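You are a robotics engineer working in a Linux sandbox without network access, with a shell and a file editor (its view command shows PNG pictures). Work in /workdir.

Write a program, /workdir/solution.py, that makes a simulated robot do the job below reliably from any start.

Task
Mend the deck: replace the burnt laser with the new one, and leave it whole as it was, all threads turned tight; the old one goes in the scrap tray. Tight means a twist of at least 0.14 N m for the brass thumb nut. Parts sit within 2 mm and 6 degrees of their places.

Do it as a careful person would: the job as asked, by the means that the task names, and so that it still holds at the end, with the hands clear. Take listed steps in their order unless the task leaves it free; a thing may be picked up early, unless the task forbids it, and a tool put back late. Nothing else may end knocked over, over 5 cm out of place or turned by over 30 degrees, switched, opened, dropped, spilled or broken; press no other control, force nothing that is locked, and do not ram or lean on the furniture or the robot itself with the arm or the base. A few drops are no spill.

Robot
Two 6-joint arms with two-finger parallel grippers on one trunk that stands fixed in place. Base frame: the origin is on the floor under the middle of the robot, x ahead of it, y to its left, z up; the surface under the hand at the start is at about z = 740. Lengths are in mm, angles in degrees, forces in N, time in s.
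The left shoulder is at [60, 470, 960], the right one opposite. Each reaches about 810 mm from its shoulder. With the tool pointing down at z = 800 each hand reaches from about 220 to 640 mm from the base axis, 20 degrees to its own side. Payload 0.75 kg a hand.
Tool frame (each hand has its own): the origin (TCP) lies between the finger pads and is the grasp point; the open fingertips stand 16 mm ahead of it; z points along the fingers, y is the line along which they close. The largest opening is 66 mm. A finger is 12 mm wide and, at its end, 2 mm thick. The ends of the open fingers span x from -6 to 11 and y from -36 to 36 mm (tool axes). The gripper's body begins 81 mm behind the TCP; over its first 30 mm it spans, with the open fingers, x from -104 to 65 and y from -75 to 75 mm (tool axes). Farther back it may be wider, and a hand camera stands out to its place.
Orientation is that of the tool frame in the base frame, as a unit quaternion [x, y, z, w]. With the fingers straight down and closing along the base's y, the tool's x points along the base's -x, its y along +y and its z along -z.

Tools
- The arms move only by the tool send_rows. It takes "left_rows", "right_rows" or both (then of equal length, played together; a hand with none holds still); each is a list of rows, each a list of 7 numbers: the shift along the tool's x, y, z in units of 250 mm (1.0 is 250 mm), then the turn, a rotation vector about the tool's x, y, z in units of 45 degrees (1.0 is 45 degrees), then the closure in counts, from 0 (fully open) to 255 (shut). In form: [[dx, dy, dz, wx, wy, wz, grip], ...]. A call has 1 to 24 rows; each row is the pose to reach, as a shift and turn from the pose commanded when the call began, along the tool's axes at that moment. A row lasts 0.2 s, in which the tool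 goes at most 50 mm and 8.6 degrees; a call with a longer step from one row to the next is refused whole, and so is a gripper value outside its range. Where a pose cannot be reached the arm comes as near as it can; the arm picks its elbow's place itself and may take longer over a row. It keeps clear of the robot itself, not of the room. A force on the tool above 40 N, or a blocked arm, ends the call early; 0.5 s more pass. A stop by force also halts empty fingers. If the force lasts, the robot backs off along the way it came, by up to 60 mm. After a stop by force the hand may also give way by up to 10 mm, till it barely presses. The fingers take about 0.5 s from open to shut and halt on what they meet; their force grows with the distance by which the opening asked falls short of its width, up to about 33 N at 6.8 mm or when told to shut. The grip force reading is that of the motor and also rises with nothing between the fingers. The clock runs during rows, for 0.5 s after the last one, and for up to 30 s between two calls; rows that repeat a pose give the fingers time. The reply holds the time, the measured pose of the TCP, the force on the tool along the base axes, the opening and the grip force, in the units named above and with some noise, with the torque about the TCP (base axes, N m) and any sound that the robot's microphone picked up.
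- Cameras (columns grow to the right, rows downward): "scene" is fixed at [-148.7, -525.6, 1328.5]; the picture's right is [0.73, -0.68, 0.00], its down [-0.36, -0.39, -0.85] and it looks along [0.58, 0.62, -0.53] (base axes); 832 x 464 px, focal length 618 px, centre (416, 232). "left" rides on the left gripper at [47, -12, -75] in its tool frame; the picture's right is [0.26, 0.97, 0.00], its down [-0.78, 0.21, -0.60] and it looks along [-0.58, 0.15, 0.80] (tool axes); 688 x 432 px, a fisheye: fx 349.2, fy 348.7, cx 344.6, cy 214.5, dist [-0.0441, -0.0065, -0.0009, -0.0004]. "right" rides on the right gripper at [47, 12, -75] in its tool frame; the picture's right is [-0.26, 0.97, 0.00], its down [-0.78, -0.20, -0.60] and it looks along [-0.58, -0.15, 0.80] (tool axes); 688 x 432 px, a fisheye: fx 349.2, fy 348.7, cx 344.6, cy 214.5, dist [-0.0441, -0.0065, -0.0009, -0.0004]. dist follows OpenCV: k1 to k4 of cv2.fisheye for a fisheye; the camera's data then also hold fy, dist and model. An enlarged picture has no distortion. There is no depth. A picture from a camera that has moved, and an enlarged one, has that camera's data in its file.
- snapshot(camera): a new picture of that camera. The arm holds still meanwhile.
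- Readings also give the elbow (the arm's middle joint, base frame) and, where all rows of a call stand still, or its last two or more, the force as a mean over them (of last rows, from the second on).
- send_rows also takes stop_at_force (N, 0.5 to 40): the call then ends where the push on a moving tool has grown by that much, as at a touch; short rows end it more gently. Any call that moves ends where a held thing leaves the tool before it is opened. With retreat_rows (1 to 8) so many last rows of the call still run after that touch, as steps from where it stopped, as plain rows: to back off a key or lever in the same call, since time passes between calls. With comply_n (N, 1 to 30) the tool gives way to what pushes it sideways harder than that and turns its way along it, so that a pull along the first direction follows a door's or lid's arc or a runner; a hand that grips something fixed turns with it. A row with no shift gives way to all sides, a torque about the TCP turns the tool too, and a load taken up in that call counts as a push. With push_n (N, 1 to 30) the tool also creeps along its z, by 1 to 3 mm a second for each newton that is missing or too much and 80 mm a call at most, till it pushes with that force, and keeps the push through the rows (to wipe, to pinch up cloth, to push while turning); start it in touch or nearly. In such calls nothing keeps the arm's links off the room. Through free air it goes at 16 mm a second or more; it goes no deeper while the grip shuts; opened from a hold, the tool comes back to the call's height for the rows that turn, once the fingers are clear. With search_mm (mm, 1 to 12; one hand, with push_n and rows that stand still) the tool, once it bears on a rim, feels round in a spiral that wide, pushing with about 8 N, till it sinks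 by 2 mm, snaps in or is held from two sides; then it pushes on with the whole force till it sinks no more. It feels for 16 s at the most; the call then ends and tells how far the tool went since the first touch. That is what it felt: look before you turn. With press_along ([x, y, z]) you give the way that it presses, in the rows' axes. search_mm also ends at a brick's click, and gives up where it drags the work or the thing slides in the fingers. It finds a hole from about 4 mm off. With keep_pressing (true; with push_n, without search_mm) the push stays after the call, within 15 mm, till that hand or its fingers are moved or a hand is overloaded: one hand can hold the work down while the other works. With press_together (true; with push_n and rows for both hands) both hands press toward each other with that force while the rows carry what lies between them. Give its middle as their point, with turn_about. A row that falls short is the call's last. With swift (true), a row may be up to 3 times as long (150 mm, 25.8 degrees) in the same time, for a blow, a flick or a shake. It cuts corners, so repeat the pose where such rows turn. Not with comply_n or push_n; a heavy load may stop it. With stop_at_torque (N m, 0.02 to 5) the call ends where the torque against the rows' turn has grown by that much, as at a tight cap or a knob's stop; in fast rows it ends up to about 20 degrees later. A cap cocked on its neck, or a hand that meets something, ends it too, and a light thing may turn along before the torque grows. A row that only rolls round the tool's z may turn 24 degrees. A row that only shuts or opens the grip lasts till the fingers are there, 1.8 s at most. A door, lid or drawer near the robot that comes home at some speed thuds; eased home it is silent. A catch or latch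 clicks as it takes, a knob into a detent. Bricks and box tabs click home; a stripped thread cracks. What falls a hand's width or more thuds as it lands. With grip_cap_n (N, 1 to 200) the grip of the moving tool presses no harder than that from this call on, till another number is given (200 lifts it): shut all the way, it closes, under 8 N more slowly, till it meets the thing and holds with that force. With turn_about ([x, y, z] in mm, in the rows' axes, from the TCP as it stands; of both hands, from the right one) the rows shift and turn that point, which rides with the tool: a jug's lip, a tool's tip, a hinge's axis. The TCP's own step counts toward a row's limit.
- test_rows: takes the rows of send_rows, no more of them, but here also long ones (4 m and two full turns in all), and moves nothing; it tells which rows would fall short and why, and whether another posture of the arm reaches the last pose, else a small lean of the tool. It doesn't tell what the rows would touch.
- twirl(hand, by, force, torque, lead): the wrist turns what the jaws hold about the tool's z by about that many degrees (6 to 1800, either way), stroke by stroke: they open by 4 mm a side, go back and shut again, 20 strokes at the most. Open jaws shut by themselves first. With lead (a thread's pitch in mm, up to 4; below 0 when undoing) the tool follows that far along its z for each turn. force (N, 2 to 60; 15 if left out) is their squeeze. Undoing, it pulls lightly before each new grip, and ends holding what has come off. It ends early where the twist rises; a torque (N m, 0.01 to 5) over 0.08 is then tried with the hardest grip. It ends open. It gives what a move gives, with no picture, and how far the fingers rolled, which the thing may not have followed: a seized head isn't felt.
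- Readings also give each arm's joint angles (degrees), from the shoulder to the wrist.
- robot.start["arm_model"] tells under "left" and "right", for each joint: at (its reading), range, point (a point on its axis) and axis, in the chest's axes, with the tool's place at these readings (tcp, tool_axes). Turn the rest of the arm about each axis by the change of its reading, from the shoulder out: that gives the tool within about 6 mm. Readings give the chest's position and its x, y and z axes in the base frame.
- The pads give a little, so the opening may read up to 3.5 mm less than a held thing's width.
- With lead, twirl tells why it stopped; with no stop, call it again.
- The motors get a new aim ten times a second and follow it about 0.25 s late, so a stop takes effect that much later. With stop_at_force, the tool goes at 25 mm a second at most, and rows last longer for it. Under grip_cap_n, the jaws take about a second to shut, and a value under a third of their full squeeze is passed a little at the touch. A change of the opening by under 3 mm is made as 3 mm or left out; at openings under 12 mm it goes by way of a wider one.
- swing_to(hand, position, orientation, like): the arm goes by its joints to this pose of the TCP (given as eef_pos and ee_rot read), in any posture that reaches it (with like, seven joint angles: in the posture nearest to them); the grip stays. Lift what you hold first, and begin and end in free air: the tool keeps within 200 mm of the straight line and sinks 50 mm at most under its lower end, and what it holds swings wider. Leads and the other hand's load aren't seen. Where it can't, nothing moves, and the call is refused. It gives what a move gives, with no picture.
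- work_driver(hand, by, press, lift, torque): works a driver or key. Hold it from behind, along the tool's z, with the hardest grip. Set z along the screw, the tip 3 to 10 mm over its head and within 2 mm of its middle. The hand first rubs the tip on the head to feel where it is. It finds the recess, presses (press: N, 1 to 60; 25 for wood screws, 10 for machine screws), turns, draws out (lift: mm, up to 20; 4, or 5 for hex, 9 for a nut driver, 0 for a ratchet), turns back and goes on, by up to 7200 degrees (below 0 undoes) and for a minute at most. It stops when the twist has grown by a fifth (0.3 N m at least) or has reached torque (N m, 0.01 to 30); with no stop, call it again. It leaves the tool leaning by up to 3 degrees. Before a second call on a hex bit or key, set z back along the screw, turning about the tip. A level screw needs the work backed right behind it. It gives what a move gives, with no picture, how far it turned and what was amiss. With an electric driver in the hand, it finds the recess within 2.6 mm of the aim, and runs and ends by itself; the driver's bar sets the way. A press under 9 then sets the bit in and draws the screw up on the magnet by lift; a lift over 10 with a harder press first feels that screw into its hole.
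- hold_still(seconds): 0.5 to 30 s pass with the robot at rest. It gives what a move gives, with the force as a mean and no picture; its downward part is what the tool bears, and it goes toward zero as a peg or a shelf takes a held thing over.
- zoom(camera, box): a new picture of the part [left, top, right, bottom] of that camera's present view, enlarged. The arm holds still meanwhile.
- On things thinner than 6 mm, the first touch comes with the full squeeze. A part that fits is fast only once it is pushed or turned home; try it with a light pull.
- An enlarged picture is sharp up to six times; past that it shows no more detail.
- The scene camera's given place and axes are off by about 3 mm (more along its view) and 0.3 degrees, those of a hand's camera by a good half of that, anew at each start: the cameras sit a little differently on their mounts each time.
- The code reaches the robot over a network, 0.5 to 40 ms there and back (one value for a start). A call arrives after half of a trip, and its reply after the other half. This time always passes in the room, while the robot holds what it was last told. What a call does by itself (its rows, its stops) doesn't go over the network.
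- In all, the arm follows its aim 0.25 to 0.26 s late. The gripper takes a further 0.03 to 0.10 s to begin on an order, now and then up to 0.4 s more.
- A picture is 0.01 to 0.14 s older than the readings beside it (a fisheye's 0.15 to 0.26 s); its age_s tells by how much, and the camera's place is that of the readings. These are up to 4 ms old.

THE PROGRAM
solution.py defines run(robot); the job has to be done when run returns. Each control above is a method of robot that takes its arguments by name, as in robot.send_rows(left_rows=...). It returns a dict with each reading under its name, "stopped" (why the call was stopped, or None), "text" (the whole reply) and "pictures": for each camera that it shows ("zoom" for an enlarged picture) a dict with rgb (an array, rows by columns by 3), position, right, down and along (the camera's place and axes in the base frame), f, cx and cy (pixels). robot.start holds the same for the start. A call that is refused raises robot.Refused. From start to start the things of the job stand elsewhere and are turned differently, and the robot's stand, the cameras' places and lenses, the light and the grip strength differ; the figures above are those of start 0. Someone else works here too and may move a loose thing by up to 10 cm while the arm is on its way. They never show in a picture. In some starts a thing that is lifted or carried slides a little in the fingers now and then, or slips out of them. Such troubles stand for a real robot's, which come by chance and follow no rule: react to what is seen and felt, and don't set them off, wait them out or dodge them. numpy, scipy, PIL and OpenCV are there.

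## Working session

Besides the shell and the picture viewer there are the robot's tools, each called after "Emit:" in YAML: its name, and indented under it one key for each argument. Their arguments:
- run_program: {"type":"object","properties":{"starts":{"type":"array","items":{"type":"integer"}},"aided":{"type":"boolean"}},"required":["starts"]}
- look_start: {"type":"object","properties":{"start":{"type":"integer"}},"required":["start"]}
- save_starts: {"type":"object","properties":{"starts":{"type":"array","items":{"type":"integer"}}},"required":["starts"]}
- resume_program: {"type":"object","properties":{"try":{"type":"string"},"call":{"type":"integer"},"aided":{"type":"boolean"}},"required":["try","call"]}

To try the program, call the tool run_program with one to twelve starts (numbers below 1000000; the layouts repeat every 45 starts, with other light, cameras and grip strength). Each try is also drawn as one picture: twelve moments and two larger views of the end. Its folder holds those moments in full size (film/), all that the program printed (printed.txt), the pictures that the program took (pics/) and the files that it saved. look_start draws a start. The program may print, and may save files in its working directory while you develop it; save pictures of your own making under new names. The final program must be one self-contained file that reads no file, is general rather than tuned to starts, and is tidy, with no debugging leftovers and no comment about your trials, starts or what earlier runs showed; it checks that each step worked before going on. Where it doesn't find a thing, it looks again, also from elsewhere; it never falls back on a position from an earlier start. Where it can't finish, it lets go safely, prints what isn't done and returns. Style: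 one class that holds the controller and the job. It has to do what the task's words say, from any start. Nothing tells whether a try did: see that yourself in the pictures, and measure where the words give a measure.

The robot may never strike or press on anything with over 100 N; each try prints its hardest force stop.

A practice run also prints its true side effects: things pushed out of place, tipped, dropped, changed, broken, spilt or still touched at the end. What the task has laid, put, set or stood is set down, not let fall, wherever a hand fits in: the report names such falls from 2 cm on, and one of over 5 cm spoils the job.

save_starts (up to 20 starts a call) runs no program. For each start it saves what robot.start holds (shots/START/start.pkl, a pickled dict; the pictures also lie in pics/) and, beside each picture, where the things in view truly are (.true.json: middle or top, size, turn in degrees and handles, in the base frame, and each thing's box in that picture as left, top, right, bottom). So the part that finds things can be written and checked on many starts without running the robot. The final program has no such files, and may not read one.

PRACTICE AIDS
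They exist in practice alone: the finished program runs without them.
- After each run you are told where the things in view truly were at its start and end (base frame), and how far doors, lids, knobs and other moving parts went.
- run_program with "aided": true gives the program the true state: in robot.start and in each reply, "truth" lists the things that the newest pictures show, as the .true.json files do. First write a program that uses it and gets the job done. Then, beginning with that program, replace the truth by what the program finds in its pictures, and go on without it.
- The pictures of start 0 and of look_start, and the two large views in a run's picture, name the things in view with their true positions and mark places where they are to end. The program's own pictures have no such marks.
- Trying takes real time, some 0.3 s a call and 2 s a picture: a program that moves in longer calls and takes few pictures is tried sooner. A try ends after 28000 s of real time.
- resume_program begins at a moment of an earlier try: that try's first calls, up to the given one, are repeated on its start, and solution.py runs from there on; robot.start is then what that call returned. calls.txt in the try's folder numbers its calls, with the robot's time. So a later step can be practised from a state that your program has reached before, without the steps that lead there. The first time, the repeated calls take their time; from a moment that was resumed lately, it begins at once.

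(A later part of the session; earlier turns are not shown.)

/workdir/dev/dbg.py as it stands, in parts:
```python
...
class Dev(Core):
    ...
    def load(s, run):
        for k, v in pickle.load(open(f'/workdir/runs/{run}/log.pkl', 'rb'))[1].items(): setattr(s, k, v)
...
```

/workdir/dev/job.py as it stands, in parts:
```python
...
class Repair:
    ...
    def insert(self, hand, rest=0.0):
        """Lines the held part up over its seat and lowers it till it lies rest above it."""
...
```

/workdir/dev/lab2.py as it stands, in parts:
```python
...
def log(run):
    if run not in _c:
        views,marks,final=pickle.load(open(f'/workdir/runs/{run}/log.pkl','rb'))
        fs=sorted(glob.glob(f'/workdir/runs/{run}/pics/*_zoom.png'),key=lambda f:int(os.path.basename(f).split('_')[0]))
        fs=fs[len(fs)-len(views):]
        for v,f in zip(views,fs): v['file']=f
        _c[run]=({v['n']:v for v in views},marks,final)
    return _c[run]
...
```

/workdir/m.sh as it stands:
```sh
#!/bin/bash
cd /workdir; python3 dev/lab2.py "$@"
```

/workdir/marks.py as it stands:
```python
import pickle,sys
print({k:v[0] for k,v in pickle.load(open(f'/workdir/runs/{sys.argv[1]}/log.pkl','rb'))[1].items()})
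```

```bash
cd /workdir && for s in 67 73 71; do echo == $s; grep -A26 "===== scrap" runs/034_start$s/trace.txt | cut -c1-420 | head -24; done; grep -h "tighten" runs/034_start*/trace.txt | cut -c1-220
```

```text
== 67
 300.2 #220 ===== scrap
 305.8 #224 deck right 8 0.67 [ 0.16  0.35 -0.18] [-0.23 -0.14 -0.16]
 305.8 #224     est [ 461.13 -150.45] 0.33 true ([455.0, -148.0], 1.0) [-1.83  0.14 -0.29  2.97  0.18  1.88]
 308.3 #227 deck right 8 0.6 [-0.25 -0.2  -0.08] [ 0.06 -0.04  0.04]
 308.3 #227     est [ 460.95 -150.37] 0.36 true ([455.0, -148.0], 1.0) [-1.8   0.23 -0.47  2.94  0.34  1.95]
 310.1 #228 settle 0 [ 0.59 -0.44 -1.47 -0.03 -0.11 -0.06]
 311.3 #229 clasp burnt laser 30.7
 313.6 #232 see burnt laser 0.79 [ 0.01 -0.05  0.08] [0.65 0.25 0.02]
 314.9 #233 !!!!! recover [('new laser', [514.0, -268.0, 756.0], -85.0, 0), ('clamp bridge', [457.0, -333.0, 756.0], -179.0, 0), ('laser clip', [353.0, -195.0, 754.0], -178.0, 0), ('brass thumb nut', [400.0, -265.0, 755.0], 16.0, 0), ('brass thumb nut', [455.0, -267.0, 755.0], 10.0, 0), ('burnt laser', [455.0, -175.0, 792.0], -89.0, 20), ('drive deck chassis', [455.0, -148.0, 779.0], -89.0, 0)]
   #235 swing_to ['stopped (right hand): the held thing left the tool; the commanded pose is now the measured one']
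 315.5 #235 !!!!! recover [('new laser', [514.0, -268.0, 756.0], -85.0, 0), ('clamp bridge', [457.0, -333.0, 755.0], -179.0, 0), ('laser clip', [353.0, -195.0, 754.0], -178.0, 0), ('brass thumb nut', [400.0, -265.0, 754.0], 16.0, 0), ('brass thumb nut', [455.0, -267.0, 754.0], 10.0, 0), ('burnt laser', [454.0, -172.0, 786.0], -99.0, 39), ('drive deck chassis', [455.0, -148.0, 779.0], -89.0, 0)]
 322.1 #242 scan burnt laser 3972 0.15 [488.63  60.73 747.55] 89.44
 332.1 #247 scan burnt laser 8852 0.28 [ 375.19 -201.39  747.76] -33.2
 344.6 #251 scan burnt laser 684 0.14 [ 598.45 -388.19  748.2 ] -89.38
 353.1 #255 scan burnt laser 4994 0.23 [ 370.07 -208.59  747.52] -37.26
 364.7 #259 scan burnt laser 2872 0.25 [ 520.32 -256.59  747.89] -79.03
 374.4 #263 scan burnt laser 3219 0.16 [615.04 -65.5  747.56] 28.05
 380.1 #267 scan burnt laser 1030 0.17 [ 571.28 -125.15  748.04] 126.53
 391.8 #272 scan burnt laser 2006 0.15 [ 343.95 -178.43  747.99] -139.87
 408.9 #278 scan burnt laser 2476 0.24 [ 520.54 -253.32  748.19] 4.29
 408.9 #278 !!!!! recover [('new laser', [514.0, -268.0, 756.0], -85.0, 0), ('clamp bridge', [457.0, -333.0, 755.0], -179.0, 0), ('laser clip', [353.0, -195.0, 754.0], -178.0, 0), ('brass thumb nut', [400.0, -265.0, 754.0], 16.0, 0), ('brass thumb nut', [455.0, -267.0, 754.0], 10.0, 0), ('burnt laser', [454.0, -172.0, 786.0], -99.0, 39), ('drive deck chassis', [455.0, -148.0, 779.0], -89.0, 0)]
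 416.2 #282 scan burnt laser 1726 0.26 [ 536.73 -255.25  748.3 ] -75.15
 423.6 #286 scan burnt laser 8447 0.28 [ 373.22 -207.69  746.51] -37.64
 435.6 #290 scan burnt laser 673 0.15 [ 598.37 -388.04  748.21] -89.27
== 73
 267.6 #196 ===== scrap
 272.5 #200 deck right 8 0.74 [ 0.22  0.17 -0.14] [-0.13 -0.06 -0.14]
 272.5 #200     est [362.7  -93.39] -1.24 true ([362.0, -93.0], -1.0) [-2.   -0.12  0.22  4.37  0.75 -1.11]
 274.9 #203 deck right 8 0.7 [-0.13 -0.74 -0.15] [-0.06 -0.08  0.01]
 274.9 #203     est [362.51 -93.37] -1.31 true ([362.0, -93.0], -1.0) [-1.99 -0.05  0.07  4.49  0.84 -1.09]
 277.3 #205 settle 1 [ 0.81  0.09  0.11 -0.05 -0.19 -0.25]
 278.9 #206 clasp burnt laser 30.9
 281.2 #209 see burnt laser 0.82 [-0.36 -0.    0.16] [ 1.09 -0.39 -0.29]
 283.4 #212 spot burnt laser [252.  37.] -1.58 12.37
   #213 send_rows ['stopped in row 6 (right hand): the held thing left the tool; the commanded pose is now the measured one']
 285.7 #213 !!!!! recover [('new laser', [424.0, -300.0, 760.0], -104.0, 10), ('clamp bridge', [302.0, -306.0, 756.0], -31.0, 0), ('laser clip', [237.0, -131.0, 755.0], -151.0, 0), ('brass thumb nut', [298.0, -211.0, 755.0], 24.0, 0), ('brass thumb nut', [356.0, -217.0, 755.0], 17.0, 0), ('burnt laser', [305.0, -35.0, 782.0], -84.0, 14), ('drive deck chassis', [362.0, -93.0, 779.0], -91.0, 0)]
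 291.4 #220 scan burnt laser 1148 0.18 [ 471.32 -148.59  748.19] 0.36
 300.5 #225 scan burnt laser 6453 0.2 [ 239.88 -151.84  746.34] 70.09
 311.2 #229 scan burnt laser 422 0.13 [ 446.51 -378.9   747.92] -89.38
 319.4 #233 scan burnt laser 5615 0.22 [ 222.84 -125.62  747.68] 168.36
 330.2 #237 scan burnt laser 1810 0.17 [ 397.55 -251.34  747.99] -0.37
 338.2 #241 scan burnt laser 2117 0.14 [471.23 129.   747.54] -177.74
 343.9 #245 scan burnt laser 854 0.19 [465.7    0.28 747.85] 93.05
 355.8 #250 scan burnt laser 1525 0.22 [ 395.56 -237.09  749.27] -12.87
 375.9 #256 scan burnt laser 3780 0.25 [271.9   -6.97 748.32] 33.86
 375.9 #256 !!!!! recover [('new laser', [424.0, -300.0, 760.0], -104.0, 10), ('clamp bridge', [302.0, -306.0, 756.0], -31.0, 0), ('laser clip', [237.0, -131.0, 755.0], -151.0, 0), ('brass thumb nut', [298.0, -211.0, 755.0], 24.0, 0), ('brass thumb nut', [356.0, -217.0, 755.0], 17.0, 0), ('burnt laser', [305.0, -35.0, 782.0], -84.0, 14), ('drive deck chassis', [362.0, -93.0, 779.0], -91.0, 0)]
 383.4 #260 scan burnt laser 2123 0.22 [409.84  15.93 747.86] 80.03
 391.0 #264 scan burnt laser 6113 0.21 [ 239.2  -153.35  746.18] 70.12
 401.4 #268 scan burnt laser 460 0.14 [ 452.41 -374.16  748.33] -178.07
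== 71
 296.6 #224 ===== scrap
 307.7 #229 deck left 8 0.71 [5.53 1.36 0.18] [-0.11 -0.86 -0.92]
 307.7 #229     est [413.8 -42.1] -0.32 true ([412.0, -41.0], 1.0) [-0.1   0.32 -0.36 -0.14 -0.35 -1.87]
 310.1 #232 deck left 8 0.68 [-0.45  0.11 -0.36] [ 0.14 -0.14  0.03]
 310.1 #232     est [414.   -42.28] -0.17 true ([412.0, -41.0], 1.0) [ 0.    0.43 -0.62 -0.33 -0.22 -1.87]
 313.2 #235 settle 2 [-0.57  0.41 -1.05  0.34  0.5  -0.08]
 314.8 #236 clasp burnt laser 30.6
 317.2 #239 see burnt laser 0.75 [-0.04 -0.09  0.25] [ 0.47  1.08 -0.09]
 317.2 #239 !!!!! recover [('new laser', [387.0, -167.0, 756.0], 5.0, 0), ('clamp bridge', [323.0, -232.0, 756.0], -89.0, 0), ('laser clip', [421.0, -224.0, 754.0], -89.0, 0), ('brass thumb nut', [412.0, 81.0, 755.0], 21.0, 0), ('brass thumb nut', [454.0, -171.0, 755.0], 27.0, 0), ('burnt laser', [412.0, -68.0, 791.0], -89.0, 1), ('drive deck chassis', [412.0, -41.0, 779.0], -89.0, 0)]
 318.5 #241 !!!!! recover [('new laser', [387.0, -167.0, 756.0], 5.0, 0), ('clamp bridge', [323.0, -232.0, 756.0], -89.0, 0), ('laser clip', [421.0, -224.0, 754.0], -89.0, 0), ('brass thumb nut', [412.0, 81.0, 755.0], 21.0, 0), ('brass thumb nut', [454.0, -171.0, 755.0], 27.0, 0), ('burnt laser', [412.0, -66.0, 826.0], -89.0, 1), ('drive deck chassis', [412.0, -41.0, 779.0], -89.0, 0)]
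 318.5 #242 !!!!! recover [('new laser', [387.0, -167.0, 756.0], 5.0, 0), ('clamp bridge', [323.0, -232.0, 756.0], -89.0, 0), ('laser clip', [421.0, -224.0, 754.0], -89.0, 0), ('brass thumb nut', [412.0, 81.0, 755.0], 21.0, 0), ('brass thumb nut', [454.0, -171.0, 755.0], 27.0, 0), ('burnt laser', [412.0, -66.0, 826.0], -89.0, 1), ('drive deck chassis', [412.0, -41.0, 779.0], -89.0, 0)]
 318.5 #243 !!!!! recover [('new laser', [387.0, -167.0, 756.0], 5.0, 0), ('clamp bridge', [323.0, -232.0, 756.0], -89.0, 0), ('laser clip', [421.0, -224.0, 754.0], -89.0, 0), ('brass thumb nut', [412.0, 81.0, 755.0], 21.0, 0), ('brass thumb nut', [454.0, -171.0, 755.0], 27.0, 0), ('burnt laser', [412.0, -66.0, 827.0], -89.0, 1), ('drive deck chassis', [412.0, -41.0, 779.0], -89.0, 0)]
 318.5 #244 !!!!! recover [('new laser', [387.0, -167.0, 756.0], 5.0, 0), ('clamp bridge', [323.0, -232.0, 756.0], -89.0, 0), ('laser clip', [421.0, -224.0, 754.0], -89.0, 0), ('brass thumb nut', [412.0, 81.0, 755.0], 21.0, 0), ('brass thumb nut', [454.0, -171.0, 755.0], 27.0, 0), ('burnt laser', [412.0, -66.0, 827.0], -89.0, 1), ('drive deck chassis', [412.0, -41.0, 779.0], -89.0, 0)]
 318.5 #245 ===== empty_hands
 319.6 #247 spot burnt laser [351.  88.] -0.61 13.32
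 324.1 #250 put burnt laser [-0.18  0.66 -0.33  0.46 -0.1  -0.12]
 327.6 #254 see burnt laser 0.76 [ 0.09  0.19 -0.04] [ 1.15 -0.32 -0.06]
 327.6 #254 ===== withdraw
 618.1 #508 tighten 0.03 0.29 [0.1  0.17 0.19 0.21 0.19 0.24 0.2  0.27 0.31 0.3 ] 20.7 1.7
 762.9 #617 tighten 0.02 0.3 [0.18 0.18 0.21 0.23 0.28 0.26 0.36] 20.7 0.2
 585.9 #474 tighten 0.02 0.34 [0.13 0.17 0.22 0.19 0.09 0.16 0.11 0.11 0.11 0.2  0.38 0.25 0.38] 20.4 0.2
 734.0 #588 tighten 0.05 0.28 [0.18 0.22 0.23 0.21 0.28 0.31 0.25] 20.4 0.3
 584.7 #485 tighten 0.01 0.29 [0.15 0.11 0.15 0.15 0.2  0.18 0.24 0.17 0.24 0.27 0.26 0.28 0.25 0.18 0.22 0.15 0.12 0.12 0.22 0.24 0.33 0.31] 20.5 1.9
 740.5 #620 tighten 0.02 0.3 [0.13 0.11 0.13 0.21 0.21 0.23 0.25 0.23 0.25 0.27 0.39] 20.5 0.5
 619.1 #503 tighten 0.01 0.3 [0.19 0.16 0.17 0.12 0.08 0.14 0.2  0.25 0.28 0.25 0.27 0.37] 20.5 0.6
 759.7 #611 tighten 0.04 0.29 [0.06 0.15 0.16 0.2  0.22 0.3  0.25 0.33] 20.3 1.9
 617.1 #538 tighten 0.01 0.3 [0.19 0.21 0.21 0.2  0.12 0.14 0.21 0.23 0.21 0.24 0.3  0.28 0.32] 20.4 0.4
 752.6 #637 tighten 0.04 0.3 [0.19 0.22 0.2  0.21 0.27 0.34 0.3 ] 20.5 1.5
```

```bash
cd /workdir && python3 - <<'EOF'
import pickle,numpy as np
for run,a,b in (('034_start67',227,236),('034_start73',204,215),('030_start56',557,562)):
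    print(run)
    for c in pickle.load(open(f'runs/{run}/calls.pkl','rb')):
        h='left' if '56' in run else 'right'
        if a<=c['n']<=b and h+'_eef_pos' in c: print(c['n'],c['time'],c['name'],len(c['args'].get(h+'_rows',[])),c[h+'_eef_pos'],c[h+'_gripper_width'],c[h+'_grasp_force'],c[h+'_ft_force'],c['extra'])
EOF
./m.sh 034_start67 3 420 227 232 242 034_start73:209 034_start73:212 034_start73:220
```

```text
034_start67
228 310.1 send_rows 5 [455.7, -167.5, 795.0] 43.0 0.1 [0.2, -0.3, -0.2] []
229 311.3 send_rows 2 [456.2, -167.3, 795.2] 30.7 33.3 [-2.2, -2.0, 0.4] []
230 312.6 send_rows 4 [455.8, -168.2, 808.1] 30.7 33.0 [-0.2, -0.8, -7.8] []
231 313.6 hold_still 0 [456.0, -167.9, 808.9] 30.7 32.9 [1.8, 0.3, -7.9] []
233 314.9 send_rows 3 [454.7, -169.4, 847.2] 21.0 0.2 [-0.2, -0.2, -7.7] []
235 315.5 swing_to 0 [453.9, -170.1, 847.9] 0.0 24.1 [-9.8, -7.7, -2.0] ['stopped (right hand): the held thing left the tool; the commanded pose is now the measured one']
034_start73
204 276.6 send_rows 5 [360.3, -110.4, 793.7] 43.0 0.0 [6.9, 7.7, 0.1] []
205 277.3 send_rows 1 [360.7, -110.8, 793.6] 43.0 0.1 [4.0, 6.5, -1.1] []
206 278.9 send_rows 2 [361.1, -111.3, 793.9] 30.9 30.7 [2.8, 3.4, 0.4] []
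207 280.2 send_rows 4 [360.5, -112.3, 807.7] 30.9 30.6 [-1.5, -2.5, -8.0] []
208 281.2 hold_still 0 [360.7, -112.1, 808.2] 30.9 31.1 [-0.3, -1.0, -8.5] []
210 282.4 send_rows 3 [360.6, -112.9, 848.4] 30.9 31.0 [-2.3, -1.7, -8.1] []
211 283.4 hold_still 0 [361.0, -112.6, 849.0] 30.9 30.8 [-1.7, -1.3, -7.9] []
213 285.7 send_rows 6 [265.8, 19.9, 847.1] 0.0 24.5 [-0.3, 2.1, -0.2] ['stopped in row 6 (right hand): the held thing left the tool; the commanded pose is now the measured one']
215 286.4 swing_to 0 [265.8, 19.8, 847.1] 0.0 24.5 [0.1, -1.0, -1.7] []
030_start56
557 662.2 send_rows 1 [254.8, 117.8, 770.4] 32.8 0.1 [0.3, 0.2, 2.6] []
558 662.9 send_rows 1 [254.0, 118.0, 769.6] 32.8 0.1 [-2.0, 2.6, 2.5] []
559 664.0 send_rows 2 [253.8, 118.1, 769.6] 20.6 33.2 [1.0, -1.3, 0.6] []
560 665.9 send_rows 4 [254.2, 116.3, 790.1] 0.0 26.1 [-2.3, 4.3, -0.6] ['stopped in row 4 (left hand): the held thing left the tool; the commanded pose is now the measured one']
562 666.7 swing_to 0 [254.2, 116.8, 790.2] 0.0 25.7 [-1.7, 4.7, -3.5] []
```

View /workdir/pics/m.png

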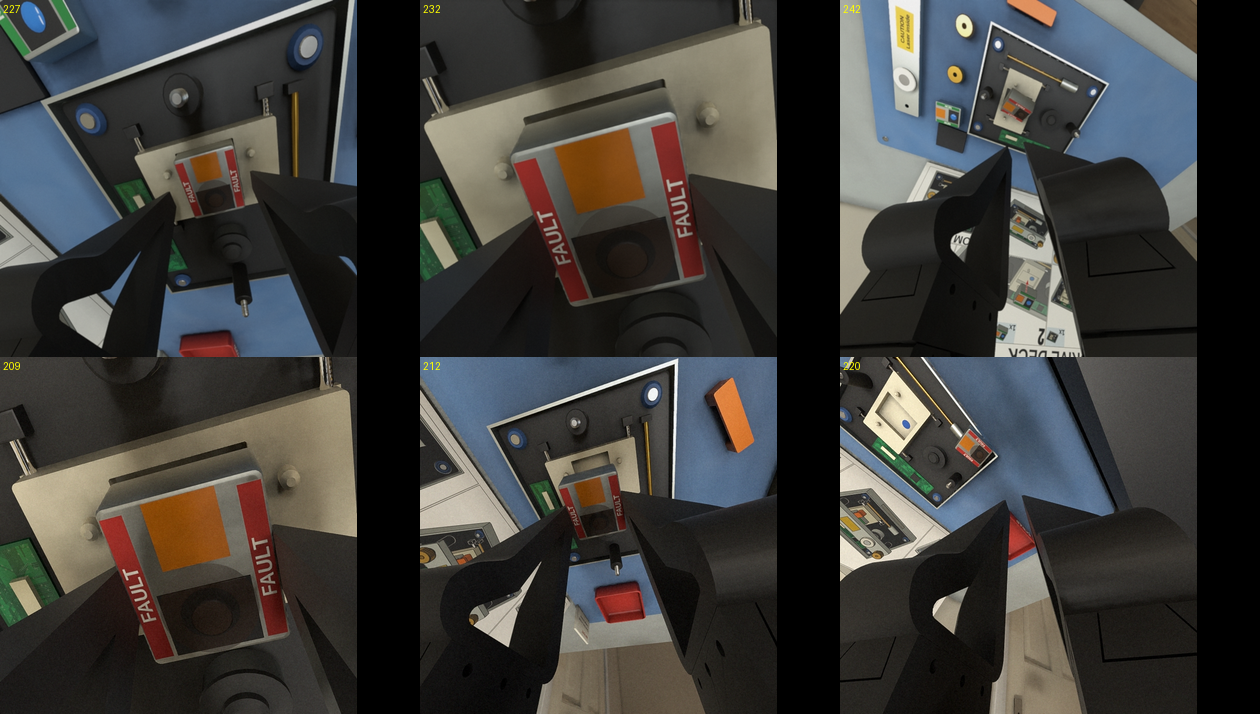

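```bash
cd /workdir && python3 - <<'EOF'
import sys; sys.path.insert(0,'dev')
import lab2
v=lab2.log('034_start67')[0][242]
for t in v['truth']:
    if 'laser' in t['name'] or 'deck' in t['name']: print(t)
EOF
python3 marks.py 034_start68; python3 marks.py 034_start70;  ./m.sh 034_start73 2 640 200 220 225 233
```

```text
{'name': 'new laser', 'centre': [514.0, -268.0, 756.0], 'size': [38.0, 32.0, 17.0], 'yaw': -85.0, 'tilt': 0, 'foot_top_z': [748.0, 765.0]}
{'name': 'laser clip', 'centre': [353.0, -195.0, 754.0], 'size': [14.0, 58.0, 13.0], 'yaw': -178.0, 'tilt': 0, 'foot_top_z': [747.0, 761.0]}
{'name': 'burnt laser', 'centre': [454.0, -172.0, 786.0], 'size': [38.0, 32.0, 17.0], 'yaw': -99.0, 'tilt': 39, 'foot_top_z': [768.0, 804.0]}
{'name': 'drive deck chassis', 'centre': [455.0, -148.0, 779.0], 'size': [172.0, 146.0, 62.0], 'yaw': -89.0, 'tilt': 0, 'foot_top_z': [747.0, 810.0]}
{'survey': 0, 'draw_near': 22, 'take_off right nut': 22, 'take_off left nut': 87, 'take_off bridge': 158, 'take_off clip': 181, 'scrap': 204, 'install new laser': 230, 'install clip': 298, 'install bridge': 337, 'fasten right nut': 375, 'fasten left nut': 476, 'put_back': 590, 'empty_hands': 606, 'withdraw': 606}
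{'survey': 0, 'draw_near': 22, 'take_off right nut': 22, 'take_off left nut': 84, 'take_off bridge': 153, 'take_off clip': 178, 'scrap': 201, 'install new laser': 226, 'install clip': 277, 'install bridge': 324, 'fasten right nut': 360, 'recover 398': 398, 'fasten left nut': 505, 'put_back': 613, 'empty_hands': 613, 'withdraw': 613}
```

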